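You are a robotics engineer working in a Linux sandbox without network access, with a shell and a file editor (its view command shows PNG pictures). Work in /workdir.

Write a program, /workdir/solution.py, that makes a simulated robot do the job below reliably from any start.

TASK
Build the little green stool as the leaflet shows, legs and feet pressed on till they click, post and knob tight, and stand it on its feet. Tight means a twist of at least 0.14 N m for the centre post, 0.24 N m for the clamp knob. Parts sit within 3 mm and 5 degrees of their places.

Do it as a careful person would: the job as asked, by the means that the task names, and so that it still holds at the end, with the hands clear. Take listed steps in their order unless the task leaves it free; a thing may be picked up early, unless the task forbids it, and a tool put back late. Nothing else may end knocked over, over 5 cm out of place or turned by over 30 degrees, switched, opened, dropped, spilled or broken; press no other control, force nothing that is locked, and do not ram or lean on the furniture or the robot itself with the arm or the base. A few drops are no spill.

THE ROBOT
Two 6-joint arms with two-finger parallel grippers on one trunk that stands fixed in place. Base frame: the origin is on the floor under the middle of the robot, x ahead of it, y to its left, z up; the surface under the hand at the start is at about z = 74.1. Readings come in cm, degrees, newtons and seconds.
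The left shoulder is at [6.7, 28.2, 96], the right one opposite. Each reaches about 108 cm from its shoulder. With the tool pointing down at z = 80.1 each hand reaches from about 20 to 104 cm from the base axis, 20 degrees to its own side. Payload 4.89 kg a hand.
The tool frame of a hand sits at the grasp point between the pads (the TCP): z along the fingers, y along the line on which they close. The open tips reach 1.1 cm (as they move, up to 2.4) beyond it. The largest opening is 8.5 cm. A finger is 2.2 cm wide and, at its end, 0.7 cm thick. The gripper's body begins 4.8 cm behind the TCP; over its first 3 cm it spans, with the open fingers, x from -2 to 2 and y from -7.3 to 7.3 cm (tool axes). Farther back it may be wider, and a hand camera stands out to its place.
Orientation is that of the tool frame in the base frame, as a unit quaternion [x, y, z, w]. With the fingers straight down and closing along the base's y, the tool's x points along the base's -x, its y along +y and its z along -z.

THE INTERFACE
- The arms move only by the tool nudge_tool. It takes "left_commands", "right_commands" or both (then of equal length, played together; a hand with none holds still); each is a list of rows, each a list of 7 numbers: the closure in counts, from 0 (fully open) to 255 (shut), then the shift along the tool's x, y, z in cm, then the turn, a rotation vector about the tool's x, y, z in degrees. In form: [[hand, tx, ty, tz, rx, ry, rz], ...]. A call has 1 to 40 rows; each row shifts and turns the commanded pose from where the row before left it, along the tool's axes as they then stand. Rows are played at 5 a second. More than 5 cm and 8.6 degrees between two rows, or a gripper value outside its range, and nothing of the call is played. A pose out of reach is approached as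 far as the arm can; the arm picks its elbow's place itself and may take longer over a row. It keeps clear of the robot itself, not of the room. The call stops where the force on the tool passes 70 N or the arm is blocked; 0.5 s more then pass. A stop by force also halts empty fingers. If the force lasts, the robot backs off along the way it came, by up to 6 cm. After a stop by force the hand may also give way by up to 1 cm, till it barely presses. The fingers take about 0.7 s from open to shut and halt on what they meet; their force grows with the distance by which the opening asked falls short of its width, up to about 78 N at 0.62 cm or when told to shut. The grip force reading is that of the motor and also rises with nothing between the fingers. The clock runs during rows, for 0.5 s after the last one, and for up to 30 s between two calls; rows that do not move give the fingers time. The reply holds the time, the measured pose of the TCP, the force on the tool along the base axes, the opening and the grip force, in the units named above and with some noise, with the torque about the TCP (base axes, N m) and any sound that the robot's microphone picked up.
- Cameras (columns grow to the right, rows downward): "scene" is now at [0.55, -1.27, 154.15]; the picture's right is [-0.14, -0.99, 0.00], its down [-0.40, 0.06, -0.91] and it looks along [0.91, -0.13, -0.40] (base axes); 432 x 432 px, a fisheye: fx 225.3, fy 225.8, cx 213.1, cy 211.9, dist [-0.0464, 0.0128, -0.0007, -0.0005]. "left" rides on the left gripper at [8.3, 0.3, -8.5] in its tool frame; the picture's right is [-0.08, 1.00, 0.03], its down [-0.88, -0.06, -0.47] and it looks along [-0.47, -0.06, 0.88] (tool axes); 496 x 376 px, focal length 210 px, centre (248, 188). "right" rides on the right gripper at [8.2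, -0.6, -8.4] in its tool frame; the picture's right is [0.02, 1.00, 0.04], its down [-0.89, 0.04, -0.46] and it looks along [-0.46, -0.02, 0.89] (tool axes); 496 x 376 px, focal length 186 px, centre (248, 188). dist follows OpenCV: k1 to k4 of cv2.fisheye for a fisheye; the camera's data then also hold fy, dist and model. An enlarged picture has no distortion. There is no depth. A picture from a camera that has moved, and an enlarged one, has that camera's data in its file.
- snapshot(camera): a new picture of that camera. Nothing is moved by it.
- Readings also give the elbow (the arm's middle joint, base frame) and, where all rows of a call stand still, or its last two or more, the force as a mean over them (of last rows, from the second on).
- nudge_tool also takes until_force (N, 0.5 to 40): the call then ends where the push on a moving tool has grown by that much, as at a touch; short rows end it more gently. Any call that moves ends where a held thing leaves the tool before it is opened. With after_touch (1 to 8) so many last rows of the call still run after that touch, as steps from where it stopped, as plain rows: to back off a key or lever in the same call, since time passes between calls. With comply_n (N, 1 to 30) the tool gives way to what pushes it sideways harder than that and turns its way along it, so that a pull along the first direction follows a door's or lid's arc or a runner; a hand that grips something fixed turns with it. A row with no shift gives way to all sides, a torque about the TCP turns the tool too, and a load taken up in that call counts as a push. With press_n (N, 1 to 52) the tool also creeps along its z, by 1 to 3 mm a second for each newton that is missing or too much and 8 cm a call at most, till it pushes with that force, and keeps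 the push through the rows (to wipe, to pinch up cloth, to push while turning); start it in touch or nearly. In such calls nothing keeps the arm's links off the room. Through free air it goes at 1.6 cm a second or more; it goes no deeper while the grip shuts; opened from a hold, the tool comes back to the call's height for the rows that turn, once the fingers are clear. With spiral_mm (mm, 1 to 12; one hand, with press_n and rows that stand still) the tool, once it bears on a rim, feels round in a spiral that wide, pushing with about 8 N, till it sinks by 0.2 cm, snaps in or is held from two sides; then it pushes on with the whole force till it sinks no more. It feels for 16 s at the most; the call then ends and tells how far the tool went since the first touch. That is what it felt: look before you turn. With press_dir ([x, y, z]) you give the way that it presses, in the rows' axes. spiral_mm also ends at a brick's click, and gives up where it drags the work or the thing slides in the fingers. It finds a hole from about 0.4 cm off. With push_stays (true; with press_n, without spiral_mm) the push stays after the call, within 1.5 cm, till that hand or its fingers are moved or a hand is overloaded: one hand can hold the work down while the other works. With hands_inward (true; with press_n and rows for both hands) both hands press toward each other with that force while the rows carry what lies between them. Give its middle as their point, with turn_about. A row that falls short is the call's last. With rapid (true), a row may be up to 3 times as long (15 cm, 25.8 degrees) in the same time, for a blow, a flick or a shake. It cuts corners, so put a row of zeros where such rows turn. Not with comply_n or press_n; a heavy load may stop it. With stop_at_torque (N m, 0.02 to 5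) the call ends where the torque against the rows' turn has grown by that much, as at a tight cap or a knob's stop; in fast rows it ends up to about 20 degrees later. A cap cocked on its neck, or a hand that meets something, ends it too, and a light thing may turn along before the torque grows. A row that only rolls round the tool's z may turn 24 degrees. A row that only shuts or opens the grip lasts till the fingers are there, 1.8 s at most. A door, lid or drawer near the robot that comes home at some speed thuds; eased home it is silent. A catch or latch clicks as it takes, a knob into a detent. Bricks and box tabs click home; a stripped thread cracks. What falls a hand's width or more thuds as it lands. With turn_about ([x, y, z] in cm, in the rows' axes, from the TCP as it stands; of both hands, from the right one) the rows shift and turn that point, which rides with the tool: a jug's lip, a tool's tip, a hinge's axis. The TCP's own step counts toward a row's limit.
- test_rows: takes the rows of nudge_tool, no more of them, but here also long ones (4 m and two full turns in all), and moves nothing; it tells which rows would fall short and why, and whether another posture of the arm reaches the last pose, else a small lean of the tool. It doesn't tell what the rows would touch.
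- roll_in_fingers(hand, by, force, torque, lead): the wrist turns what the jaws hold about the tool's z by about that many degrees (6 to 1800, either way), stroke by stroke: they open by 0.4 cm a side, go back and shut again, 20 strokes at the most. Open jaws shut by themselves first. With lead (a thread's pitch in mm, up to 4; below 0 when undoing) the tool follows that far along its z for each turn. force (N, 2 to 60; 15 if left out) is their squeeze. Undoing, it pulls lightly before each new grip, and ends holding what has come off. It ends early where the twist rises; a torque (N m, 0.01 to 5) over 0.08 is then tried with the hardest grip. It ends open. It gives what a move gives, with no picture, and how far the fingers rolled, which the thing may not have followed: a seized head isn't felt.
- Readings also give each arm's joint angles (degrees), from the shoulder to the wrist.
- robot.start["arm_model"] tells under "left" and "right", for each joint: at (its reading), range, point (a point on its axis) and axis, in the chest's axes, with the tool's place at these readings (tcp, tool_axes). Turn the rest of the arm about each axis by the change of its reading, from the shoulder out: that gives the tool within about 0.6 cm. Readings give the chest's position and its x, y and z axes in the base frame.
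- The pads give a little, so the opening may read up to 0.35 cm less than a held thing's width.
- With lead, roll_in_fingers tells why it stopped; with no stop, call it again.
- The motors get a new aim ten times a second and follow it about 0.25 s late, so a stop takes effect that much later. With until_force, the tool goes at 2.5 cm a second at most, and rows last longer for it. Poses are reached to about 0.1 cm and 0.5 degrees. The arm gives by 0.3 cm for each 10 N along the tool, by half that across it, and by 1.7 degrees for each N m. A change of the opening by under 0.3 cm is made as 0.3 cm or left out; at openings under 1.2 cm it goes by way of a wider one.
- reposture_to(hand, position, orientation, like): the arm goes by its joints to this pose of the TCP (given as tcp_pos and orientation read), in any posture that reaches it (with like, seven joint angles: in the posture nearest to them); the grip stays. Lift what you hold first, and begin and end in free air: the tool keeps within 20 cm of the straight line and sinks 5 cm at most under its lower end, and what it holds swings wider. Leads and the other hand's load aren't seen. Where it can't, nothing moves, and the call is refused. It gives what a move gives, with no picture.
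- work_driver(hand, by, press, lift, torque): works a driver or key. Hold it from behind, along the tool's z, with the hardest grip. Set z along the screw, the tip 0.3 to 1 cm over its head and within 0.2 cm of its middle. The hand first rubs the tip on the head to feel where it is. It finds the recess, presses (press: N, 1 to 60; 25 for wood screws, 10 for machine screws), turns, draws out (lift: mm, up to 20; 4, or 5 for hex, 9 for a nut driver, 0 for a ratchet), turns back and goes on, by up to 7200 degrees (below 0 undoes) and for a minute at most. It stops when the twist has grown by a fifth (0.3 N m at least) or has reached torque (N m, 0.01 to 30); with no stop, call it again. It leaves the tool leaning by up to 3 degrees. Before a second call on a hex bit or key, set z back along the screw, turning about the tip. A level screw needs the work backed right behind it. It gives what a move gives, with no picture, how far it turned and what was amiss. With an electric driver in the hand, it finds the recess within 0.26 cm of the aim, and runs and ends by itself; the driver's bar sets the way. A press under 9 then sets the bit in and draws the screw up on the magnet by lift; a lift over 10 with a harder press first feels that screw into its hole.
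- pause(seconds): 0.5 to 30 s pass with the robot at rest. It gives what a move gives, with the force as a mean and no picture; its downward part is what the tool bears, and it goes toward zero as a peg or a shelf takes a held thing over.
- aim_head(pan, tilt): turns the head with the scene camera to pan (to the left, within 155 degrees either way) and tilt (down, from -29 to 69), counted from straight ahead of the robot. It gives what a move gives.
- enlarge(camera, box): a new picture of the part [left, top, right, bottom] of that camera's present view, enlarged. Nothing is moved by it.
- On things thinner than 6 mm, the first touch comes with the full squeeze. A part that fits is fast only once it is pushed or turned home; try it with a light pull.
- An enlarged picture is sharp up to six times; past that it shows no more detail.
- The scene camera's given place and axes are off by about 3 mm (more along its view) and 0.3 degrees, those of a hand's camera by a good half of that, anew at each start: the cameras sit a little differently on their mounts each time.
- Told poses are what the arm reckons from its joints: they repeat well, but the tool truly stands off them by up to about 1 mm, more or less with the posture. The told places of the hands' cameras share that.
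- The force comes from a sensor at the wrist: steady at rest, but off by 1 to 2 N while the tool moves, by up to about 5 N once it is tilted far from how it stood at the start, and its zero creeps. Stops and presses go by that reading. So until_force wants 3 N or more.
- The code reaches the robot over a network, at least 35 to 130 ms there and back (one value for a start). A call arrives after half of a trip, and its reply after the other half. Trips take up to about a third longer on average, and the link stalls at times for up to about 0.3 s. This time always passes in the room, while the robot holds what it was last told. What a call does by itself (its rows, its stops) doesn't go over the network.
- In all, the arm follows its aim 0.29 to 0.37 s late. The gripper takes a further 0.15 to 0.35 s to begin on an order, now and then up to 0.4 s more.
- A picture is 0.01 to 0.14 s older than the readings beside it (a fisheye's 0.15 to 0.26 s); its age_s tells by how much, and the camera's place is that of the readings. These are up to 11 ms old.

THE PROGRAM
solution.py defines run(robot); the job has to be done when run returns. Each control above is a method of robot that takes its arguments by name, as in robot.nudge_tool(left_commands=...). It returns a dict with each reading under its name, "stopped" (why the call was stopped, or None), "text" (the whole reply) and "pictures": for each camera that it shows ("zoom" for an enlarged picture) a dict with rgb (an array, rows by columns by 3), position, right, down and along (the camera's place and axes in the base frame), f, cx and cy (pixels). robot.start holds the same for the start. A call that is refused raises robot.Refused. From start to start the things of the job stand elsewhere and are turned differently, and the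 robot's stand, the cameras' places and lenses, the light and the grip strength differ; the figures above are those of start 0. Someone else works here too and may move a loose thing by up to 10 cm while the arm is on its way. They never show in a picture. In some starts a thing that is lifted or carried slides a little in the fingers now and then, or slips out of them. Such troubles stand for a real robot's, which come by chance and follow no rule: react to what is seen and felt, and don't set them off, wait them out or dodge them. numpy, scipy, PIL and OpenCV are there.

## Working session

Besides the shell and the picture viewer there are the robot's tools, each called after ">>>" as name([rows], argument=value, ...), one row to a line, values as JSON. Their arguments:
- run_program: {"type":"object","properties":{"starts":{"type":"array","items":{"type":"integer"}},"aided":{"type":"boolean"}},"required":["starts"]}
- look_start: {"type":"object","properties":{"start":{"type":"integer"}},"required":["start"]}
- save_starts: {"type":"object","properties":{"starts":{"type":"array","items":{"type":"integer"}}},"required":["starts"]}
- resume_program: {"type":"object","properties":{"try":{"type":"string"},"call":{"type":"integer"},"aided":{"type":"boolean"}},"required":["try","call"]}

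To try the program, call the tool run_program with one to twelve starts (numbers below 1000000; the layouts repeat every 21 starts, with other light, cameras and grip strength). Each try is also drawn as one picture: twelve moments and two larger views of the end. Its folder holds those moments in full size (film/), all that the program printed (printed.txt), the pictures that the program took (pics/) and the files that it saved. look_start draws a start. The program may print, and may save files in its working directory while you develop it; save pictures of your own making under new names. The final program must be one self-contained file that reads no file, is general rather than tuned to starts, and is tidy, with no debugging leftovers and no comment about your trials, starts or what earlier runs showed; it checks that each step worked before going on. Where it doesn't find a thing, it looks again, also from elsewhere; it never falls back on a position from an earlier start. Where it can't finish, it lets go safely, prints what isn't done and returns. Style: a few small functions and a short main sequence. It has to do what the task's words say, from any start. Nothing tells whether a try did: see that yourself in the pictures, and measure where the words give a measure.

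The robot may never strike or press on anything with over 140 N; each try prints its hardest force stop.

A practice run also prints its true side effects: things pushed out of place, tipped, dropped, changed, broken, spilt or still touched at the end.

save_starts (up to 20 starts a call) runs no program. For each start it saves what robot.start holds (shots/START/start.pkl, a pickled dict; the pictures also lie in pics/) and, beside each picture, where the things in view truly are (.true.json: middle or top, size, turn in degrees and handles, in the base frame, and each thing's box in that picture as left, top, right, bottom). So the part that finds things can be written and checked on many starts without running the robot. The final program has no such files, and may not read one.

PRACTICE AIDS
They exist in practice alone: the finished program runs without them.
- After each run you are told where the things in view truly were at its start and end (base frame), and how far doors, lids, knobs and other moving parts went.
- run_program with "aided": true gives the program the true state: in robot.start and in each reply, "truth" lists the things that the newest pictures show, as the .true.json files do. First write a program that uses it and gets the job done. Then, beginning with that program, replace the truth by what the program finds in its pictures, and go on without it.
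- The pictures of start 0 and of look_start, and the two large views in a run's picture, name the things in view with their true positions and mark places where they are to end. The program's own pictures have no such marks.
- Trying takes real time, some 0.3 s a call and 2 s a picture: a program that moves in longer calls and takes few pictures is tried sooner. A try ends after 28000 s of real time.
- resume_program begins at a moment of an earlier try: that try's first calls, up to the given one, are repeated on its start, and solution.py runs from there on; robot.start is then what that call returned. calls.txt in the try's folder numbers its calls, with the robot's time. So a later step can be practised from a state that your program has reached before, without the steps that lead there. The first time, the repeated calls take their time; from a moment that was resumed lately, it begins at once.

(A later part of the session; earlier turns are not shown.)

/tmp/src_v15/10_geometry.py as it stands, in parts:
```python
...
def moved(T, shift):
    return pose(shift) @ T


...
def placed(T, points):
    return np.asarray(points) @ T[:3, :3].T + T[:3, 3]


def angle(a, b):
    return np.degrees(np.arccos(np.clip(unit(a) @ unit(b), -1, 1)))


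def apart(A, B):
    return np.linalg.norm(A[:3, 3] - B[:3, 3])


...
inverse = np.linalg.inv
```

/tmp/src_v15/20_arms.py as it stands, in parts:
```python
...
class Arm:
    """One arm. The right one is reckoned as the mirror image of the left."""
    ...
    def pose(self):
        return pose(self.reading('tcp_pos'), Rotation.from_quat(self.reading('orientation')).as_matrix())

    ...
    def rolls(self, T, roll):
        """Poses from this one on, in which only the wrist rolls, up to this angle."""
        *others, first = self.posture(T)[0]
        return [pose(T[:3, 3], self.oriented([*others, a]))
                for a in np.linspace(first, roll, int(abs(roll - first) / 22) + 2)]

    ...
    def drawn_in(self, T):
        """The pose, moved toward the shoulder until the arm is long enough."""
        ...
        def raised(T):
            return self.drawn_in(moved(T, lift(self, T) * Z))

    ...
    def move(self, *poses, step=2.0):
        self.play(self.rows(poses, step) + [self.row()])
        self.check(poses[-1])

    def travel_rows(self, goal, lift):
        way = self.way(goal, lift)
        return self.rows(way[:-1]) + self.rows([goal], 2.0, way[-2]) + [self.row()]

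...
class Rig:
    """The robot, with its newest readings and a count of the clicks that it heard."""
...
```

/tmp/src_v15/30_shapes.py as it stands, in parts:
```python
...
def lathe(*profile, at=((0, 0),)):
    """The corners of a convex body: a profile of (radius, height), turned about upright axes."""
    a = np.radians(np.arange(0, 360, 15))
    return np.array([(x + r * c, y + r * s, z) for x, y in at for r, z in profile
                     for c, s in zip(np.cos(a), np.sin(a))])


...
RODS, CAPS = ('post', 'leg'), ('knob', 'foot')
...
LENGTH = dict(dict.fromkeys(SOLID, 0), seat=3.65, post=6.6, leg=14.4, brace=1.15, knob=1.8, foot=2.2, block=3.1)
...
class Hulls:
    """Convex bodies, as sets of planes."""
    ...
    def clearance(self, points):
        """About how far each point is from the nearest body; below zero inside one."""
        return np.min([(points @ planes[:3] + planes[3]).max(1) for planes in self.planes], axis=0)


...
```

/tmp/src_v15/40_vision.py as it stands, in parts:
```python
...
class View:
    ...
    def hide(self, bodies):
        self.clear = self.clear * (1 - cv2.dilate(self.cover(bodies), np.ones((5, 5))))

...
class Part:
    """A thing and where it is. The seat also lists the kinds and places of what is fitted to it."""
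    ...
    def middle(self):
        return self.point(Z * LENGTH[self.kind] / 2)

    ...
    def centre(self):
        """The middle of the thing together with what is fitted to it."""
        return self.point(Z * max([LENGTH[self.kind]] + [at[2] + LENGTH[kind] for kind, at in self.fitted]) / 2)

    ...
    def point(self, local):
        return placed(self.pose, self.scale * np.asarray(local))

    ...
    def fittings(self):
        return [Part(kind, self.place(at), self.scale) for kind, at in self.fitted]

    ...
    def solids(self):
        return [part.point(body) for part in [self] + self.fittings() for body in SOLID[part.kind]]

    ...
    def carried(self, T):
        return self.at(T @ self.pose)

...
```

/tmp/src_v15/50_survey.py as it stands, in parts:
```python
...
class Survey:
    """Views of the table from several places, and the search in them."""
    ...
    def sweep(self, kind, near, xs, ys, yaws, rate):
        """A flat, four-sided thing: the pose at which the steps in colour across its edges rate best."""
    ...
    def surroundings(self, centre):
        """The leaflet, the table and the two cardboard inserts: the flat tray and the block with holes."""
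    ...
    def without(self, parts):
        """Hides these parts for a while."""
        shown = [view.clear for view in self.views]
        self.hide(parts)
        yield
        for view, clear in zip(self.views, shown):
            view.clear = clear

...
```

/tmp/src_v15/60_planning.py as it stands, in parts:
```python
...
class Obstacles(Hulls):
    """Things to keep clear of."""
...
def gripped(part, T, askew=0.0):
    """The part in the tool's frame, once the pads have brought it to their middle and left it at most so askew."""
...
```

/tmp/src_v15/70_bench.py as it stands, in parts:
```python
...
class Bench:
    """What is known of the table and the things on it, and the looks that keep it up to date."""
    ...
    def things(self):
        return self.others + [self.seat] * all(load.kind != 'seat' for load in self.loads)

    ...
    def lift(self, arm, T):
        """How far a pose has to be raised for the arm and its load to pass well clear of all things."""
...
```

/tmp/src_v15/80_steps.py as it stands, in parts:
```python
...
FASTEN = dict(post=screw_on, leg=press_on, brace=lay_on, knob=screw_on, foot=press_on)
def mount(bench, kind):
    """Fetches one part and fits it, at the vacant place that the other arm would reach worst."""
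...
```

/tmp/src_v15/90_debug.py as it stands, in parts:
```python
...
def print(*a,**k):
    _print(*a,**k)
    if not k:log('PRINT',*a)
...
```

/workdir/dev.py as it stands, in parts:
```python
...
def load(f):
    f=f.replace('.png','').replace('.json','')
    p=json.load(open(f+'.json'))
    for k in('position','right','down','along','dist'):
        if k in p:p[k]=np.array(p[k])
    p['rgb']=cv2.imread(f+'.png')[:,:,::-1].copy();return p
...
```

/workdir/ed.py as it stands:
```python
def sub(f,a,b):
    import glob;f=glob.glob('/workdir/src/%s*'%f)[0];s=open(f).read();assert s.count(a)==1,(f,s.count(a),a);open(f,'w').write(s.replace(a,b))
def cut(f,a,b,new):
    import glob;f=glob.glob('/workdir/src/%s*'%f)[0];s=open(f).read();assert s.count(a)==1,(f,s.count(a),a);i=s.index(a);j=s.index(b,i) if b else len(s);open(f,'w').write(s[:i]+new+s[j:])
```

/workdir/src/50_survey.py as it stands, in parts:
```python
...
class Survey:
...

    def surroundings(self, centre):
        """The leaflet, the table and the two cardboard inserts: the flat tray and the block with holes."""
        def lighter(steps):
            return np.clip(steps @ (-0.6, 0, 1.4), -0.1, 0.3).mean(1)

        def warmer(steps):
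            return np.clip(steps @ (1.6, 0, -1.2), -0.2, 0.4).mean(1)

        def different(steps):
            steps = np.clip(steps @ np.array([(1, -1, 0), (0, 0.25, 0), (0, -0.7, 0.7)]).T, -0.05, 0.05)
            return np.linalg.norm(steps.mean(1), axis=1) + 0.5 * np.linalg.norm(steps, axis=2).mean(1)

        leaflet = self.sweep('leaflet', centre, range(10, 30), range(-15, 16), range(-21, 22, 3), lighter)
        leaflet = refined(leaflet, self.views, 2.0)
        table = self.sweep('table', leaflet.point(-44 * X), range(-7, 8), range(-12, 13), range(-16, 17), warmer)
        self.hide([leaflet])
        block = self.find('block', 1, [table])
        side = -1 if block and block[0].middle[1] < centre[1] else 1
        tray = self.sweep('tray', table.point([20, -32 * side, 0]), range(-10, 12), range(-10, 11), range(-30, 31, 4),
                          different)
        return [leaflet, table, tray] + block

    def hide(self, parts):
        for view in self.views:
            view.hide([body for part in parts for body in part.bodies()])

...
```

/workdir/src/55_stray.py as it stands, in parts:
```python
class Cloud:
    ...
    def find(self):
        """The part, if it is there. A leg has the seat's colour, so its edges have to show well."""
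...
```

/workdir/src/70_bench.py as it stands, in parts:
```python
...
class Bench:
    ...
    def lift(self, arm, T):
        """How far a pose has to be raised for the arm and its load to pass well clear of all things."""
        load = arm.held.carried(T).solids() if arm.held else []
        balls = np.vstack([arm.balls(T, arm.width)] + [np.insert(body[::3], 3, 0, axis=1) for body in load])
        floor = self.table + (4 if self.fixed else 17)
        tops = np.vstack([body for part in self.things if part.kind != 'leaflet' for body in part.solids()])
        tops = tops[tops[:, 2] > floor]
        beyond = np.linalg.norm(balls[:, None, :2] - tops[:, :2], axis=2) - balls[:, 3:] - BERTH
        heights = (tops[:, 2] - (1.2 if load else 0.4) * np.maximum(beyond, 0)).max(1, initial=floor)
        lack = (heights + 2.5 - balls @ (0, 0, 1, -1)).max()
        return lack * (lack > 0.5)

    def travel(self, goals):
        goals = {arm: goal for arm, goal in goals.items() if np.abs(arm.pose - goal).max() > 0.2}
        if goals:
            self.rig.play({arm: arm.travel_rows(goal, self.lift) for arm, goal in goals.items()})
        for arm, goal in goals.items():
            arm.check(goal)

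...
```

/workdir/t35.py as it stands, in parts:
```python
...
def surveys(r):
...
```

View /tmp/m.png

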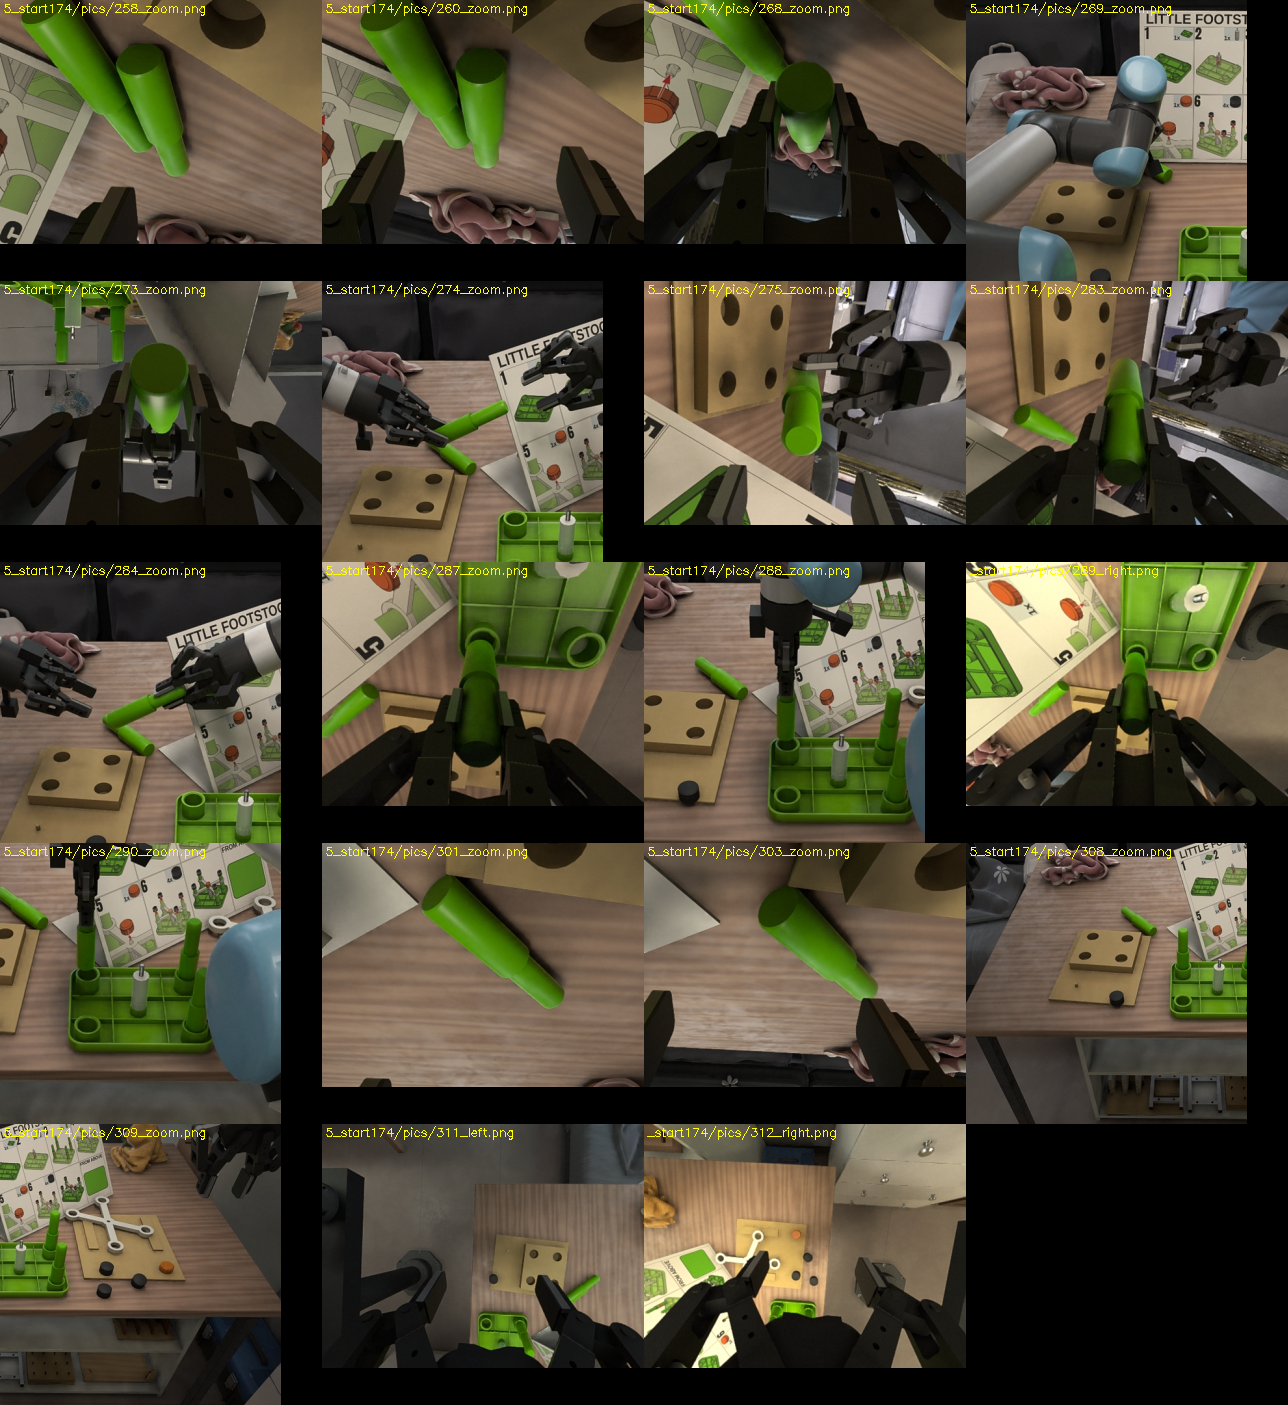

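```bash
cd /workdir && sed -n '/    def posture/,/    def check/p' src/20_arms.py | head -150; sed -n '1,/^class Landing/p' src/60_planning.py; grep -n "^class Hulls" -A22 src/*.py | cut -d- -f3-
```

```text
    def posture(self, T):
        """The swivel and wrist angles for a pose, and the places of the three wrist joints."""
        T = self.mirror @ moved(T, -self.base) @ self.mirror
        last = T[:3, 3] - 24.2 * T[:3, 2]
        swivel = heading(last) + np.degrees(np.arcsin(13.4 / max(np.hypot(*last[:2]), 13.5)))
        plane = turn(Z, swivel)
        R = plane.T @ T[:3, :3] @ DOWN
        pitch = np.arctan2(R[0, 2], R[2, 2])
        wrist = np.degrees([pitch, -np.arcsin(np.clip(R[1, 2], -1, 1)), np.arctan2(R[1, 0], R[1, 1])])
        middle = last - plane @ [10 * np.cos(pitch), 0, -10 * np.sin(pitch)]
        joints = np.array([middle + 13.4 * plane[:, 1], middle, last])
        return np.array([swivel, *wrist]), joints * [1, self.side, 1] + self.base

    def reaches(self, T, spare=0.0):
        (_, pitch, lean, roll), joints = self.posture(T)
        stretch = np.linalg.norm(joints[0] - self.base)
        return (25 < stretch < ARM_REACH - spare and abs(roll) < ROLL_LIMIT - 2 * spare
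                and -70 < lean < 57 and abs(pitch) < 80)

    def balls(self, T, width):
        """Balls that fill the hand, the wrist and the end of the forearm."""
        joints = self.posture(T)[1]
        forearm = joints[0] + np.outer((8, 16, 24), unit(self.base - joints[0]))
        centres = np.vstack([joints, joints[:2].mean(0), forearm])
        return np.vstack([hand_balls(T, width), np.insert(centres, 3, 7, axis=1)])

    def oriented(self, angles):
        swivel, pitch, lean, roll = angles
        R = turn(Z, swivel) @ turn(Y, pitch) @ turn(X, lean) @ turn(Z, roll) @ DOWN
        return self.mirror[:3, :3] @ R @ self.mirror[:3, :3]

    def rolls(self, T, roll):
        """Poses from this one on, in which only the wrist rolls, up to this angle."""
        *others, first = self.posture(T)[0]
        return [pose(T[:3, 3], self.oriented([*others, a]))
                for a in np.linspace(first, roll, int(abs(roll - first) / 22) + 2)]

    def unwound(self, T):
        """The pose, or the same with the fingers swapped, whichever needs less roll of the wrist."""
        return min((T, T @ pose(axes=turn(Z, 180))), key=lambda T: abs(self.posture(T)[0][3]))

    def drawn_in(self, T):
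        """The pose, moved toward the shoulder until the arm is long enough."""
        for _ in range(80):
            out = self.posture(T)[1][0] - self.base
            if np.linalg.norm(out) < ARM_REACH:
                break
            T = moved(T, -0.5 * unit(out * [1, 1, 0]))
        return T

    def way(self, goal, lift):
        """Poses that lead to the goal without winding up the wrist, each raised by as much as lift asks."""
        def raised(T):
            return self.drawn_in(moved(T, lift(self, T) * Z))

        start, end = raised(self.pose), raised(goal)
        first, last = self.posture(start)[0], self.posture(end)[0]
        shift = end[:3, 3] - start[:3, 3]
        count = int(max(np.linalg.norm(shift) / 4.4, angle(start[:3, 2], end[:3, 2]) / 5.5)) + 1
        roll = last[3] - first[3] + last[0] - first[0]
        early = np.array([0, 0, 0, roll - np.clip(roll, -5 * count, 5 * count)])
        across = [pose(start[:3, 3] + f * shift, self.oriented((1 - f) * (first + early) + f * last))
                  for f in np.linspace(0, 1, count + 1)[1:]]
        return [*map(raised, self.rolls(start, first[3] + early[3]) + across), goal]

    def row(self, shift=(0, 0, 0), spin=(0, 0, 0)):
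        return [float(v) for v in (np.clip(255 * (1 - self.width / OPEN), 0, 255), *shift, *spin)]

    def rows(self, poses, step=4.6, start=None):
        rows, A = [], self.pose if start is None else start
        for B in poses:
            shift = B[:3, 3] - A[:3, 3]
            spin = Rotation.from_matrix(A[:3, :3].T @ B[:3, :3]).as_rotvec(degrees=True)
            length, size = np.linalg.norm(shift), np.linalg.norm(spin)
            if length < 1e-4 and np.abs(spin[:2]).max() < 1e-3 and size < 23:
                rows += [self.row(spin=spin * Z)] * int(size > 0.01)
            else:
                count = int(max(length / step, size / 8.2)) + 1
                rows += [self.row(shift / count @ A[:3, :3] @ turn(spin, size * i / count), spin / count)
                         for i in range(count)]
            A = B
        return rows or [self.row()]

    def play(self, rows, **options):
        return self.rig.play({self: rows}, **options)

    def check(self, goal):

# ---------------------------------------------------------------- planning

TIPS = 2.26
# For a grip from above: the heights of the fingertips and of the grip's middle on the part.
GRIP = dict(seat=(2.45, 3.2), brace=(0.2, 0.8), post=(4.2, 5.8), leg=(9.8, 12.0), knob=(0.3, 1.25), foot=(0.35, 1.3))
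WIDTH = dict(seat=4.05, brace=3.9, post=2.55, leg=3.0, knob=3.35, foot=3.35)
SLACK = 1.8
SLANT = dict(seat=0, brace=25, post=10, leg=25, knob=10, foot=27)


def cheapest(options, surcharge, wanted):
    """Of options (cost, ...), the one whose cost and surcharge add up to the least."""
    best, least = None, np.inf
    for cost, *option in sorted(options, key=lambda option: option[0]):
        if cost >= least:
            break
        cost += surcharge(*option)
        if cost < least:
            best, least = option, cost
    if best is None:
        raise Failed(f'there is no way to {wanted}')
    return best


class Obstacles(Hulls):
    """Things to keep clear of."""

    def __init__(self, parts):
        super().__init__(body for part in parts for body in part.solids())

    def cost(self, balls):
        margin = (self.clearance(balls[:, :3]) - balls[:, 3]).min()
        return 5 * max(1 - margin, 0) ** 2 if margin > -0.8 else np.inf

    def arm_cost(self, arm, poses, width):
        """What it costs an arm to pass through these poses: nothing where it has room."""
        if not all(arm.reaches(T, 0.3) for T in poses):
            return np.inf
        rolls = np.array([arm.posture(T)[0][3] for T in poses])
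        if np.any(np.abs(np.diff(rolls)) > 120):
            return np.inf
        return np.abs(rolls).max() / 600 + self.cost(np.vstack([arm.balls(T, width) for T in poses]))


def ring_grasps(brace):
    """Ways to take the brace across one of its upper rings, however it is tilted."""
    found = []
    for socket, skew, way in itertools.product(SOCKETS, (0, 35, -35), (Y, -Y)):
        ring, across = brace.point([*socket, 0.7]), brace.pose[:3, :3] @ turn(Z, heading(socket) + skew) @ way
        down = np.cross(across, np.cross(across, Z))
        if ring[2] > brace.middle[2] - 1.5:
            found.append((1 + abs(skew) / 30 + angle(down, -Z) / 20, pose(ring, frame(down, np.cross(across, down))),
                          np.clip(ring[2] - brace.middle[2], 0.5, 1.3)))
    return found


def straight_grasps(part):
    """Ways to take a part from straight above: cost, the grip's middle, how far the tips may go past it."""
    kind = part.kind
    if not part.upright and kind != 'brace':
        down = np.cross(part.axis, np.cross(part.axis, Z))
        shares = (0.3, 0.17, 0.4, 0.5, 0.7, 0.87) if kind in RODS else (0.5,)
        return [(3 * abs(share - 0.3) + 0.2 * (way > 0),
                 pose(part.point(share * LENGTH[kind] * Z), frame(down, way * part.axis)), WIDTH[kind] / 2 - 0.25)
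                for share in shares for way in (-1, 1)]
    part, (tips, middle) = part if part.axis[2] > 0 else part.reversed(), GRIP[kind]
    spots = [(0, (0, 0), yaw) for yaw in range(0, 360, 180 if kind == 'brace' else 20) if part.upright]
    if kind == 'seat':
        spots = [(1, at[:2], yaw) for at in part.vacant('leg') for yaw in heading(at) + np.arange(-45, 315, 45)]
    found = [(cost, pose(part.point([*spot, middle]), part.pose[:3, :3] @ turn(Z, yaw) @ DOWN), middle - tips)
             for cost, spot, yaw in spots]
    stack = [fitting for fitting in part.fittings() if fitting.kind in ('post', 'brace', 'knob')]
    found += straight_grasps(stack[-1]) if stack and stack[-1].kind != 'brace' else []
    return found + (ring_grasps(part) if kind == 'brace' else [])


def straddles(kind, lying):
    """Ways to set the open fingers about a part: cost, skew, shift to one side, opening."""
    ways = [(0, 0), (0, 0.55), (0, -0.55)]
    if lying and kind in RODS:
        ways += [(0, 1.2), (0, -1.2), (22, 0), (-22, 0), (42, 0), (-42, 0), (52, 0), (-52, 0)]
    found = [(abs(skew) / 7 + 2.5 * aside ** 2, skew, aside, min(WIDTH[kind] + SLACK + abs(skew) / 13, OPEN))
             for skew, aside in ways]
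    if kind in CAPS + RODS:  # For tight spots: barely open, and also end to end.
        found += [(3 + abs(skew) / 20, skew, 0, (WIDTH if skew < 45 else LENGTH)[kind] + 0.7)
                  for skew in ((0, 20, -20, 75, 90, 105) if lying and kind in CAPS else (0,))]
    return found


def grasps(part):
    """Ways to close on a part, straight or slanted: cost, the tool's pose, the opening."""
    found, straight, lying = [], straight_grasps(part), part.kind != 'brace' and not part.upright
    pitches = (0, 9, -9, 20, -20, 32, -32, 44, -44) + (55, -55) * (lying and part.kind in RODS)
    leans = (0, 8, -8, 16, -16) if lying else (0,)
    for pitch, lean, (toll, skew, aside, width) in itertools.product(pitches, leans, straddles(part.kind, lying)):
        R = turn(Z, skew) @ turn(Y, pitch) @ turn(X, lean)
        dip = np.abs(R[2, :2]) @ (1.1, width / 2 + 0.7)
        found += [(cost + toll + abs(pitch) / 15 + abs(lean) / 8,
                   middle @ pose(axes=R) @ pose([0, aside, (depth - dip) / R[2, 2] - TIPS]), width)
                  for cost, middle, depth in straight if depth - dip > (0.33 if lying else 0.15)]
    return found


def gripped(part, T, askew=0.0):
    """The part in the tool's frame, once the pads have brought it to their middle and left it at most so askew."""
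    held = part.carried(inverse(T))
    if part.kind in ('seat', 'brace'):
        return held if held.axis[2] < 0 else held.reversed()
    if abs(held.axis[1]) > 0.8:
        return held.at(pose(held.middle * (1, 0, 1), frame(held.axis * Y, X)) @ pose(-Z * LENGTH[part.kind] / 2))
    along = (1.5 * Z - held.pose[:3, 3]) @ held.axis
    axis = unit(np.clip(held.axis, (-1, -askew, -1), (1, askew, 1)))
    return held.at(pose((held.pose[:3, 3] + along * held.axis) * (1, 0, 1) - along * axis, frame(axis, Y)))


def fitting_poses(held, place):
    """Poses of the tool that bring what it holds to a place on the seat."""
    return [place @ pose(axes=turn(Z, yaw)) @ inverse(held.pose)
            for yaw in range(0, 360, 180 if held.kind == 'brace' else 15)]


def can_fit(arm, held, places, spare=1.0):
    spare += 0.85 * angle(held.axis, -Z) * (held.kind in ('post', 'knob'))
    centred = held.kind != 'brace' or np.hypot(*held.middle[:2]) < 2
    sunk = held.kind == 'knob' and held.pose[2, 3] < TIPS - 0.35
    return centred and not sunk and angle(held.axis, -Z) < SLANT[held.kind] and any(
        arm.reaches(moved(T, 5 * Z), spare) for place in places for T in fitting_poses(held, place))


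def second_grasps(held):
    """Poses, in this tool's frame, in which the other hand can take a post or leg over.

    It takes one held crosswise by its upper end, and one held by its lower end crosswise.
    """
    slant, width, options = angle(held.axis, -Z), WIDTH[held.kind], []
    if 57 < slant < 125 and held.kind in RODS:
        tips, middle = GRIP[held.kind]
        options = [backed(pose(held.point(middle * Z), frame(-held.axis, Y) @ turn(Y, pitch)), end - middle + TIPS)
                   for pitch in (0, 18, -18) for end in np.linspace(tips, LENGTH[held.kind], 6)[:3]]
    elif slant > 150 and held.kind in RODS:
        across = frame(np.cross(held.axis, Y), held.axis)
        options = [backed(pose(held.point(share * LENGTH[held.kind] * Z), across), 1.2) for share in (0.5, 0.65)]
    own = hand_balls(np.eye(4), 2.0)

    def room(other):
        return (np.linalg.norm(own[:, None, :3] - other[:, :3], axis=2) - own[:, 3:] - other[:, 3]).min()

    return [T for T in options if room(hand_balls(T, width + SLACK)) > 0.25]


def choose_grasp(arms, parts, things, places):
    """One of the parts, and an arm, a pose and an opening to take it with, so that it is soon ready to be fitted."""
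    obstacles = {part: Obstacles([thing for thing in things if thing is not part] + part.fittings()) for part in parts}

    def surcharge(part, arm, T, width):
        cost = obstacles[part].arm_cost(arm, [moved(T, 0.9 * Z), backed(T, 4), backed(T, 7.5)], width)
        if cost == np.inf or not places:
            return cost
        closing = np.arange(min(WIDTH[part.kind], width - 0.7), width, 0.5)
        cost = max(cost, obstacles[part].cost(np.vstack([hand_balls(moved(T, 0.9 * Z), w) for w in closing])))
        held = gripped(part, T)
        if can_fit(arm, held, places):
            return cost + 3 * (not can_fit(arm, held, places, 2.0))
        swung = held.carried(moved(T, Z)).point(np.outer((0, 0.5, 1), Z) * LENGTH[part.kind])
        cost += min(obstacles[part].cost(np.insert(swung, 3, 0.5, axis=1)), 25)
        seconds = second_grasps(held)
        if any(can_fit(arm.other, gripped(held, second), places) for second in seconds):
            return cost + 0.7 + 3 / len(seconds)
        return cost + 6 + angle(held.axis, -Z) / 6 * (part.kind not in RODS)

    present = {arm: arm.pose for arm in arms}
    options = [(cost + np.hypot(*(T[:2, 3] - arm.base[:2])) / 50 + min(np.abs(T - present[arm])[:3, :3].max(), 0.3),
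                part, arm, T, width) for part in parts for cost, T, width in grasps(part) for arm in arms]
    return cheapest(options, surcharge, f'take a {parts[0].kind}')


class Landing(Obstacles):
src/30_shapes.py:57:class Hulls:
    """Convex bodies, as sets of planes."""

    def __init__(self, bodies):
        self.planes = [np.unique(ConvexHull(body).equations.round(5), axis=0).T for body in bodies]

    def clearance(self, points):
        """About how far each point is from the nearest body; below zero inside one."""
        return np.min([(points @ planes[:3] + planes[3]).max(1) for planes in self.planes], axis=0)


def tip_reach(width):
    return np.interp(width, [0, 3.5, 5.5, 7, OPEN], [2.36, 2.26, 1.96, 1.6, 1.05])


def fingers(width):
    """Convex bodies, in the tool's frame, that cover what a hand's camera sees of its gripper."""
    y, z = width / 2, tip_reach(width)
    tip = box((-1.2, 1.2), (y - 0.05, y + 0.85), (z + 0.05,))
    root = box((-1.4, 1.4), (y - 0.05, y + 1.7), (z - 3.7,))
    joint = box((-1.9, 1.9), (y + 0.1, y + 3.4), (z - 3.7, z - 5.2))
    knuckle = box((-2.1, 2.1), (0.4, 5 + width / 3.5), (-7.2,))
    one = [np.vstack([tip, root]), np.vstack([joint, knuckle])]
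```

```bash
cd /workdir && sed -n '/^class Rig/,/    def posture/p' src/20_arms.py | grep -v '^$' | head -95; sed -n '/    def check/,$p' src/20_arms.py | grep -v '^$' | grep -A14 "def travel_rows"; head -22 t33.py | cut -c1-260
```

```text
class Rig:
    """The robot, with its newest readings and a count of the clicks that it heard."""
    def __init__(self, robot):
        self.robot, self.state, self.clicks = robot, dict(robot.start), 0
        self.left, self.right = self.arms = Arm(self, 'left', 1), Arm(self, 'right', -1)
    def call(self, name, **arguments):
        try:
            reply = getattr(self.robot, name)(**arguments)
        except self.robot.Refused as refusal:
            raise Failed(f'{name} was refused: {refusal}') from refusal
        self.state.update(reply)
        self.clicks += sum(line.startswith('heard') and ('snap' in line or 'click' in line)
                           for line in reply['text'].splitlines())
        for arm in self.arms:
            if arm.held and arm.empty:
                kind, arm.held = arm.held.kind, None
                raise Failed(f'the {kind} slipped out of the {arm.name} hand')
        return reply
    def play(self, rows, **options):
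        """Plays rows for one arm or both, and tells whether something stopped them."""
        count = max(map(len, rows.values()))
        rows = {f'{arm.name}_commands': own + [arm.row()] * (count - len(own)) for arm, own in rows.items()}
        return any(self.call('nudge_tool', **{key: own[i:i + 40] for key, own in rows.items()}, **options)['stopped']
                   for i in range(0, count, 40))
    def travel_rows(self, goal, lift):
        way = self.way(goal, lift)
        return self.rows(way[:-1]) + self.rows([goal], 2.0, way[-2]) + [self.row()]
    def feel(self, goal, force=5.0, step=0.3):
        """Goes toward the goal, and tells whether a touch stopped it."""
        return self.play(self.rows([goal], step), until_force=force)
    def grip(self, width=0.0):
        self.width = width
        self.play([self.row()])
        return self.reading('opening')
    @property
    def strain(self):
        """The upward force on the tool, and the twist about the vertical."""
        return np.array([self.reading('contact_force')[2], self.reading('moment')[2]]) - self.zero
    def tare(self):
# relay check: can a cap / standing rod held by one arm always get fitted?
import glob,pickle,sys,types
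from solution import *
np.set_printoptions(precision=1,suppress=True)
rig=types.SimpleNamespace(state={})
L,R=Arm(rig,'left',1),Arm(rig,'right',-1);rig.left,rig.right,rig.arms=L,R,(L,R)
for a in rig.arms:
    rig.state[a.name+'_tcp_pos']=a.rest[:3,3];rig.state[a.name+'_orientation']=[0,1,0,0]
kinds=sys.argv[2].split(',')
for d in sorted(glob.glob(sys.argv[1])):
    for f in sorted(glob.glob(d+'/state*.pkl')):
        s=pickle.load(open(f,'rb'))
        if not s['calibrated']:continue
        seat=Part(*s['seat']);kind=seat.due
        if kind not in kinds or len(seat.vacant(kind))>1:continue
        things=[Part(*p) for p in s['fixed']]+[Part(*p) for p in s['loose'] if p[0]!=kind]+[seat]
        places=[seat.place(at) for at in seat.vacant(kind)]
        for arm in rig.arms:
            held=Part(kind,pose([0,0,GRIP[kind][0]+TIPS],DOWN),seat.scale);T=pose([85,30*arm.side,90],DOWN);o=''
            for i in range(5):
                if can_fit(arm,held,places):break
                try:
```

```bash
cd /workdir && grep -n "def empty" -A3 src/20_arms.py; grep -n "def pose" -A3 src/20_arms.py; cat > t37.py <<'E'
# dry run (no physics, no pictures): least clearance of arm and load from the leaflet, and from other things while travelling
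import glob,pickle,sys,types,inspect as ins,time
exec(''.join(open(f).read() for f in sorted(glob.glob(sys.argv[1]+'/[1-8]*.py'))))
np.set_printoptions(precision=1,suppress=True)
class Fake:
    Refused=KeyError
    def __init__(s):
        s.start={'text':'','stopped':None};s.rows=0
        for h,y in(('left',30),('right',-30)):
            s.start.update({h+'_tcp_pos':[60,y,106],h+'_orientation':[0,1,0,0],h+'_contact_force':[0,0,0],h+'_moment':[0,0,0],h+'_opening':8.5,h+'_gripper_force':30})
    def nudge_tool(s,**k):
        b=s.b;st=b.rig.state;names=[f.function for f in ins.stack(0)];s.rows+=len(k.get('left_commands') or k['right_commands'])
        leaf=Hulls(b.fixed[0].solids());rest=Obstacles(b.things[1:]) if 'travel' in names else None
        for arm in b.arms:
            for r in k.get(arm.name+'_commands',[]):
                T=arm.pose@pose(r[1:4],Rotation.from_rotvec(r[4:],degrees=True).as_matrix())
                st[arm.name+'_tcp_pos']=T[:3,3];st[arm.name+'_orientation']=Rotation.from_matrix(T[:3,:3]).as_quat();st[arm.name+'_opening']=max(arm.width,3)
                sets={'arm':arm.balls(T,max(arm.width,3))}
                if arm.held:sets['load']=np.insert(np.vstack(arm.held.carried(T).solids()),3,0,axis=1)
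                for what,balls in sets.items():
                    for tag,H in(('leaflet',leaf),('rest',rest)):
                        if H is None:continue
                        m=(H.clearance(balls[:,:3])-balls[:,3]).min()
                        if m<s.worst[tag][0]:s.worst[tag]=(round(m,1),what,arm.name,s.kind,[n for n in names if n in('inspect','pick','hand_over','set_down','line_up','travel','overview')])
        return {'text':'','stopped':None}
def close_on(arm,part):
    arm.width=0;return gripped(part,arm.pose)
Bench.review_load=lambda *a:None;Bench.review_seat=lambda b,a:b.seat;Bench.close_up=lambda *a:None
def refined(p,*a):return p
def fit(p,*a):
    p.quality=1;return p
Arm.ease=lambda s:None
for k in FASTEN:FASTEN[k]=lambda b,arm,home:(arm.move(home),True)[1]
if __name__=='__main__':
  rows=0;n=0
  for d in sorted(sum((glob.glob(g) for g in sys.argv[3:]),[])):
    for f in sorted(glob.glob(d+'/state*.pkl')):
        s=pickle.load(open(f,'rb'))
        if s['calibrated']:break
    else:continue
    fk=Fake();b=Bench.__new__(Bench);b.rig=Rig(fk);b.arms=b.rig.arms;fk.b=b;fk.worst=dict(leaflet=(99,),rest=(99,))
    b.seat=Part(*s['seat']);b.fixed=[Part(*p) for p in s['fixed']];b.loose=[Part(*p) for p in s['loose']];b.table=s['table'];b.snags=[];b.stray=None;b.eyes=dict.fromkeys(b.arms)
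    o=''
    try:
        for fk.kind in ['post']+['leg']*4+['brace']:mount(b,fk.kind)
    except (Failed,AttributeError) as e:o=str(e)
    rows+=fk.rows;n+=1
    if o or fk.worst['leaflet'][0]<float(sys.argv[2]) or fk.worst['rest'][0]<0:print(d[14:],int(d[14:])%21,*fk.worst['leaflet'],*(('| rest',)+fk.worst['rest'])*(fk.worst['rest'][0]<0).item(),o,flush=True)
  print(n,'runs, rows',rows//n)
E
time (python t37.py src 1.5 'runs/05[3-5]_*' > /tmp/a1 2>&1 & python t37.py src 1.5 'runs/05[6-8]_*' 'runs/072_*' > /tmp/a2 2>&1; wait); cat /tmp/a1 /tmp/a2 | tr -d "'"
```

```text
158:    def empty(self):
159-        return self.reading('opening') < 1 or self.reading('gripper_force') < 3
160-
161-    def release(self):
28:    def pose(self):
29-        return pose(self.reading('tcp_pos'), Rotation.from_quat(self.reading('orientation')).as_matrix())
30-
31-    def posture(self, T):
Traceback (most recent call last):
  File "/workdir/t37.py", line 48, in <module>
    if o or fk.worst[leaflet][0]<float(sys.argv[2]) or fk.worst[rest][0]<0:print(d[14:],int(d[14:])%21,*fk.worst[leaflet],*((| rest,)+fk.worst[rest])*(fk.worst[rest][0]<0).item(),o,flush=True)
                                                                                                                                                                ^^^^^^^^^^^^^^^^^^^^^^^^^^^^
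AttributeError: bool object has no attribute item
107 2 0.8 arm left leg [pick] 
109 4 0.7 arm left leg [pick] 
111 6 1.2 load left leg [travel, hand_over] 
117 12 1.1 load left leg [travel, hand_over] 
128 2 1.0 load left leg [pick] 
130 4 0.7 arm left leg [pick] 
132 6 0.8 load left leg [travel, hand_over] 
149 2 0.7 arm left leg [pick] 
151 4 0.9 arm left leg [pick] 
152 5 1.3 arm left leg [pick] 
153 6 1.1 load left leg [travel, hand_over] 
154 7 0.8 load right brace [set_down] 
159 12 1.1 load left leg [travel, hand_over] 
48 runs, rows 880
real	7m0.033s
user	7m8.436s
sys	0m1.166s
```

```bash
cd /workdir && python - <<'E'
s=open('t37.py').read()
s=s.replace("names=[f.function for f in ins.stack(0)];","names=stack();")
s=s.replace("class Fake:","def stack():\n    f=sys._getframe();o=[]\n    while f:o.append(f.f_code.co_name);f=f.f_back\n    return o\ndef dense(p):\n    pts=np.vstack(p.solids())\n    if p.kind in RODS:pts=np.vstack([pts]+[p.point(lathe((1.9 if z<8.4 else 1.5,z))) for z in np.arange(0,LENGTH[p.kind],.7)])\n    return np.insert(pts,3,0,axis=1)\nclass Fake:")
s=s.replace("np.insert(np.vstack(arm.held.carried(T).solids()),3,0,axis=1)","dense(arm.held.carried(T))")
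s=s.replace("(fk.worst['rest'][0]<0).item()","int(fk.worst['rest'][0]<0)")
open('t37.py','w').write(s)
E
grep -n "leg=" src/30_shapes.py; grep -n "^def lathe" -A5 src/*.py | cut -d- -f3-; grep -n "^def hand_balls" -A14 src/30_shapes.py | cut -d- -f2-
export OMP_NUM_THREADS=1 OPENBLAS_NUM_THREADS=1; time (python t37.py src 1.5 runs/053_start90 runs/053_start96 runs/056_start111 > /tmp/a1 2>&1 & python t37.py src 1.5 runs/072_start153 runs/072_start159 runs/058_start132 > /tmp/a2 2>&1; wait); cat /tmp/a1 /tmp/a2 | tr -d "'"; awk '/== .*leg/{n++} n>=1' runs/072_start153/log.txt | sed -n '109,136p' | sh c.sh 150
```

```text
22:TINT = dict(seat=GREEN, post=WHITE, leg=GREEN, brace=WHITE, knob=ORANGE, foot=BLACK, leaflet=WHITE, block=DARK)
27:    leg=[lathe((1.22, 0.05), (1.5, 0.3), (1.5, 8.1)), lathe((1.15, 8.1), (1.15, 13.92), (0.87, 14.25))],
51:LENGTH = dict(dict.fromkeys(SOLID, 0), seat=3.65, post=6.6, leg=14.4, brace=1.15, knob=1.8, foot=2.2, block=3.1)
53:STEPS = dict(post=[(0, 0, 1.9)], leg=[(x, y, 0.45) for x, y in SOCKETS], brace=[(0, 0, 8.6)],
src/30_shapes.py:4:def lathe(*profile, at=((0, 0),)):
    """The corners of a convex body: a profile of (radius, height), turned about upright axes."""
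    a = np.radians(np.arange(0, 360, 15))
    return np.array([(x + r * c, y + r * s, z) for x, y in at for r, z in profile
                     for c, s in zip(np.cos(a), np.sin(a))])

83:def hand_balls(T, width):
    """Balls that fill the gripper and its camera, the large ones with room to spare: rows of x, y, z, radius."""
    y, z = width / 2, tip_reach(width)
    finger = [(x, y + 0.35, z - back, 0.35) for x in (-0.75, 0, 0.75) for back in (0.35, 1.1, 1.9)]
    finger += [(x, y + out, z - back, radius) for x in (-0.7, 0.7)
               for out, back, radius in ((0.6, 2.9, 0.7), (1.1, 4.4, 1.2), (2.2, 5.3, 1.2), (2.0, 7.4, 1.7))]
    finger += [(0, 1.5, -7, 2.2), (0, 4.8, -9, 2.4)]
    body = [(0, 0, -11.5, 4.5), (0, 0, -16, 5), (0, 0, -20, 5), (8.6, 0, -9.3, 3), (5, 0, -12, 3), (-4, 0, -11, 3.2)]
    balls = np.vstack([finger, np.multiply(finger, (1, -1, 1, 1)), body])
    return np.c_[placed(T, balls[:, :3]), balls[:, 3]]

90 6 -1.6 load left leg [pick] 
96 12 0.4 load left leg [travel, hand_over] 
111 6 1.2 load left leg [travel, hand_over] 
3 runs, rows 919
132 6 0.7 load left leg [travel, hand_over] 
153 6 0.9 load left leg [travel, hand_over] 
159 12 1.1 load left leg [travel, hand_over] 
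3 runs, rows 896
== mount leg real 443
== pick real 443
GRASP left leg [99.42 17.24 79.16] [ 0.32 0.19 -0.93] w4.8 held [ 2.1 -0. 0.16]
 #240 t430 R15 [48.0, -33.05, 119.93] F[-1.4, 0.0, -1.8] Mz0.0 op4.08/0 q7=-6
 #241 t434 L15 [91.86, 19.78, 92.15] F[-0.9, 0.1, 1.1] Mz-0.06 op6.53/0 q7=38
 #243 t436 L5 [97.03, 15.86, 86.08] F[-0.9, 1.0, 1.3] Mz-0.09 op6.53/0 q7=40
SEEN leg [103.5 19.09 76.32] ax[ 0.84 0.54 -0.07] q0.86 q2 0.89 
GRASP left leg [98.93 16.47 78.35] [ 0.3 0.03 -0.95] w4.8 held [ 2.33 -0. 0.92]
 #245 t438 L3 [96.66, 16.21, 85.51] F[-0.5, 0.7, 0.5] Mz-0.05 op4.84/0 q7=40
 #246 t439 L3 [97.83, 16.43, 81.9] F[-0.3, 0.6, 1.4] Mz-0.05 op4.84/0 q7=39
 #247 t442 {until_force: 5} L10 [98.95, 16.44, 78.38] F[-0.9, 0.6, 0.8] Mz-0.04 op4.84/0 q7=39
 #248 t443 L1 [98.95, 16.45, 78.37] F[-0.6, 0.7, 0.6] Mz-0.04 op3.31/0 q7=39
 #249 t445 L1 [98.95, 16.44, 78.39] F[0.3, 0.7, 1.6] Mz-0.07 op3.16/8 q7=39
 #250 t446 L1 [98.95, 16.44, 78.41] F[-0.6, 0.6, 1.4] Mz-0.06 op3.12/79 q7=39
 #251 t448 L5 [98.92, 16.44, 82.37] F[-0.3, 1.3, 0.0] Mz-0.08 op3.12/79 q7=39
LOAD leg [104.04 18.71 80.11] ax[ 0.89 0.46 -0.01] q0.84 held [2.24 0. 1.66] [-0.96 -0.04 0.29]
== hand_over real 463
 #254 t452 L17 [91.05, 11.94, 88.33] F[0.3, 2.4, -2.3] Mz-0.01 op3.08/75 q7=-90
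 #255 t456 R15 [90.92, -5.09, 98.04] F[-0.7, 0.6, -2.3] Mz-0.02 op4.8/0 q7=5
LOAD leg [91.13 6.07 89.92] ax[ 0.02 -0.8 0.6 ] q0.76 held [2.18 0.01 1.73] [-0.96 -0.02 0.28]
 #259 t458 R3 [91.33, -2.26, 96.28] F[0.4, 0.3, -2.6] Mz0.11 op4.8/0 q7=6
real	0m26.870s
user	0m46.362s
sys	0m0.236s
```

```bash
cd /workdir && grep -n "lift" src/[1-8]*.py | grep -v "lifted\|Lifts" | cut -c1-170; cat ed.py; sed -n '/^class Landing/,/^def /p' src/60_planning.py | grep -v '^$'; cat > t38.py <<'E'
# stability of finding the surroundings anew in later surveys
from t35 import *
cnt=0;t0=time.time()
for r in sorted(sum((glob.glob(g) for g in sys.argv[1:]),[])):
    for n,d,views in surveys(r):
        if n<60:continue
        fixed=[Part(*p) for p in d['fixed']];seat=Part(*d['seat']);S=Survey(views,d['table'],seat.scale);cnt+=1
        with S.without([seat]+seat.fittings()):new=S.follow(*fixed)
        o=''
        for a,b in zip(fixed,new):
            dd,da=apart(a.pose,b.pose),angle(a.pose[:3,0],b.pose[:3,0])
            if dd>1.9 or da>6:o+=' %s d%.1f a%.0f'%(a.kind,dd,da)
        if o or len(new)!=len(fixed):print(r[14:],n,seat.due,o,len(fixed),len(new),flush=True)
print(cnt,(time.time()-t0)/cnt)
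E
```

```text
src/20_arms.py:81:    def way(self, goal, lift):
src/20_arms.py:82:        """Poses that lead to the goal without winding up the wrist, each raised by as much as lift asks."""
src/20_arms.py:84:            return self.drawn_in(moved(T, lift(self, T) * Z))
src/20_arms.py:125:    def travel_rows(self, goal, lift):
src/20_arms.py:126:        way = self.way(goal, lift)
src/60_planning.py:297:    def course(turning, rolled, shift, lift):
src/60_planning.py:298:        return ([stage.carried(pose(share * shift + lift * Z)) for share, stage in zip(shares, turning)],
src/60_planning.py:316:        options += [(cost + abs(yaw) / 100 + lift / 2 + angle(grip[:3, 2], -side) / 50, arm, grip, turning, rolled,
src/60_planning.py:317:                     np.append(spot - rolled[-1].centre[:2], 0), lift)
src/60_planning.py:318:                    for cost, spot in landing.places(rolled[-1], toll) if cost < 10 for arm, grip, lift in holds]
src/70_bench.py:32:    def lift(self, arm, T):
src/70_bench.py:47:            self.rig.play({arm: arm.travel_rows(goal, self.lift) for arm, goal in goals.items()})
src/70_bench.py:159:        aside = arm.drawn_in(moved(aside, self.lift(arm, aside) * Z))
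src/80_steps.py:127:    bench.go(giver, moved(T, max(bench.lift(giver, T), bench.lift(taker, taker.unwound(T @ second_grasp()))) * Z))
def sub(f,a,b):
    import glob;f=glob.glob('/workdir/src/%s*'%f)[0];s=open(f).read();assert s.count(a)==1,(f,s.count(a),a);open(f,'w').write(s.replace(a,b))
def cut(f,a,b,new):
    import glob;f=glob.glob('/workdir/src/%s*'%f)[0];s=open(f).read();assert s.count(a)==1,(f,s.count(a),a);i=s.index(a);j=s.index(b,i) if b else len(s);open(f,'w').write(s[:i]+new+s[j:])
class Landing(Obstacles):
    """The bare part of the table, as a place to set things down on."""
    SPOTS = GRID[::3, ::3]
    def __init__(self, parts):
        super().__init__(parts)
        table = next(part for part in parts if part.kind == 'table')
        top = np.pad(footprint(table.bodies())[1:-1, 1:-1], 1)
        bare = top * (1 - footprint([body for part in parts if part is not table for body in part.solids()]))
        self.free, self.inland = (CELL * ndimage.distance_transform_edt(area)[::3, ::3] for area in (bare, top))
        self.height = table.middle[2]
    def distance(self, point):
        return np.linalg.norm(self.SPOTS - point[:2], axis=2)
    def put(self, part, spot):
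        rise = self.height - np.vstack(part.solids())[:, 2].min()
        return part.carried(pose([*(spot - part.centre[:2]), rise]))
    def places(self, part, toll):
        """Good spots for the part as it is turned, each with its cost; toll is a map of further costs."""
        shape = footprint(part.solids(), part.centre[:2] - 18, (109, 109))
        room = cv2.erode(self.free, np.uint8(shape[::3, ::3]))
        cost = toll + 6 * ramp(room, 6, 0) ** 2 + 0.1 * np.maximum(22 - self.inland, 0) + 1e3 * (room < 1.2)
        chosen = (cost == ndimage.minimum_filter(cost, 3)) | ~(np.indices(cost.shape) % 4).any(0)
        return [(cost[i, j], self.SPOTS[i, j]) for i, j in np.argwhere((cost < 1e3) & chosen)]
def regrasps(part):
```

```bash
cd /workdir && python - <<'E'
from ed import *
sub('20','''    def way(self, goal, lift):
        """Poses that lead to the goal without winding up the wrist, each raised by as much as lift asks."""''','''    def way(self, goal, lift, dodge):
        """Poses that lead to the goal without winding up the wrist, each moved by as much as lift and dodge ask."""''')
sub('20','''        return [*map(raised, self.rolls(start, first[3] + early[3]) + across), goal]''','''        passage = [raised(moved(T, dodge(self, T))) for T in self.rolls(start, first[3] + early[3]) + across]
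        return [start, *passage, end, goal]''')
sub('20','''    def travel_rows(self, goal, lift):
        way = self.way(goal, lift)''','''    def travel_rows(self, goal, lift, dodge):
        way = self.way(goal, lift, dodge)''')
sub('20','''    def oriented(self, angles):''','''    def laden_balls(self, T):
        """The same as the hand is now, with points all over its load."""
        load = self.held.carried(T).solids() if self.held else []
        return np.vstack([self.balls(T, self.width)] + [np.insert(body[::3], 3, 0, axis=1) for body in load])

    def oriented(self, angles):''')
cut('70','''        load = arm.held.carried(T).solids() if arm.held else []''','''        tops = np.vstack''','''        balls, floor = arm.laden_balls(T), self.table + (4 if self.fixed else 17)
''')
sub('70',"(1.2 if load else 0.4)","(1.2 if arm.held else 0.4)")
sub('70',"to pass well clear of all things.","to pass well over the low things.")
sub('70','''    def travel(self, goals):''','''    def dodge(self, arm, T):
        """The shift that a pose needs for the arm and its load to pass well in front of the leaning leaflet."""
        if not self.fixed:
            return np.zeros(3)
        balls, leaflet = arm.laden_balls(T), self.fixed[0].pose
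        (x, y, z), room = placed(inverse(leaflet), balls[:, :3]).T, balls[:, 3] + 4.5
        beside = np.hypot(np.maximum(np.abs(y) - 21, 0), np.maximum(z - 26, 0)) - room
        return -leaflet[:3, 0] * (x - 0.58 * z + 1.15 * room - 1.5 * np.maximum(beside, 0)).max(initial=0)

    def travel(self, goals):''')
sub('70',"arm.travel_rows(goal, self.lift)","arm.travel_rows(goal, self.lift, self.dodge)")
sub('70',"""        aside = arm.drawn_in(moved(aside, self.lift(arm, aside) * Z))""","""        aside = moved(aside, self.dodge(arm, aside))
        aside = arm.drawn_in(moved(aside, self.lift(arm, aside) * Z))""")
sub('50','''    def surroundings(self, centre):
        """The leaflet, the table and the two cardboard inserts: the flat tray and the block with holes."""''','''    def surroundings(self, centre, last=()):
        """The leaflet, the table, the flat insert and the one with holes: near the seat, or where they were last."""''')
cut('50',"        leaflet = self.sweep('leaflet'","    def hide(self, parts)",'''        near = last[0].middle if last else centre + 20 * X
        leaflet = self.sweep('leaflet', near, range(-11, 12), range(-15, 16), range(-33, 34, 3), lighter)
        leaflet = refined(leaflet, self.views, 2.0)
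        table = last[1] if last else self.sweep('table', leaflet.point(-44 * X), range(-7, 8), range(-12, 13),
                                                range(-16, 17), warmer)
        self.hide([leaflet])
        block = self.find('block', 1, [table]) or last[3:]
        side = -1 if block and block[0].middle[1] < centre[1] else 1
        near = last[2].middle if last else table.point([20, -32 * side, 0])
        tray = self.sweep('tray', near, range(-10, 12), range(-10, 11), range(-30, 31, 4), different)
        return [leaflet, table, tray, *block]

''')
E
sed -i 's/S.follow(\*fixed)/S.surroundings(d["centre"],fixed)/' t38.py; python -c "
import pickle,glob;print(pickle.load(open(sorted(glob.glob('runs/072_start153/state*.pkl'))[3],'rb')).keys())"
export OMP_NUM_THREADS=1 OPENBLAS_NUM_THREADS=1; time (timeout 550 python t37.py src 3.0 'runs/058_*' 'runs/072_*' runs/053_start90 runs/053_start96 runs/056_start111 > /tmp/a1 2>&1 & timeout 550 python t38.py 'runs/072_*' 'runs/05[678]_*' > /tmp/a2 2>&1; wait); cat /tmp/a1 /tmp/a2 | tr -d "'"
```

```text
dict_keys(['seat', 'fixed', 'loose', 'tight', 'table', 'centre', 'calibrated', 'err', 'w'])
90 6 -1.6 load left leg [pick] 
96 12 1.6 load left leg [pick] 
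111 6 1.6 load right brace [pick] 
126 0 2.5 arm left leg [pick] 
128 2 0.6 load left leg [pick] 
129 3 2.9 load left leg [pick] 
130 4 0.4 load left leg [pick] 
132 6 1.6 load right brace [pick] 
133 7 1.7 load right brace [set_down] 
149 2 0.6 load left leg [pick] 
150 3 0.8 load left leg [pick] 
151 4 0.9 arm left leg [pick] 
152 5 1.3 arm left leg [pick] 
153 6 1.6 load left leg [pick] 
154 7 0.8 load right brace [set_down] 
157 10 2.8 load right leg [pick] 
159 12 1.6 load left leg [pick] 
27 runs, rows 880
104 474 foot  tray d4.1 a0 4 4
104 602 None  tray d4.1 a0 4 4
104 625 None  tray d4.1 a0 4 4
107 166 leg  3 4
107 228 leg  3 4
107 264 leg  3 4
107 630 None  3 4
107 653 None  3 4
111 588 None  leaflet d2.9 a2 4 4
111 611 None  leaflet d2.9 a2 4 4
153 511 foot  leaflet d3.1 a0 4 4
153 635 None  leaflet d3.1 a0 4 4
153 658 None  leaflet d3.1 a0 4 4
177 1.1441344931974249
real	3m40.244s
user	6m55.965s
sys	0m0.978s
```

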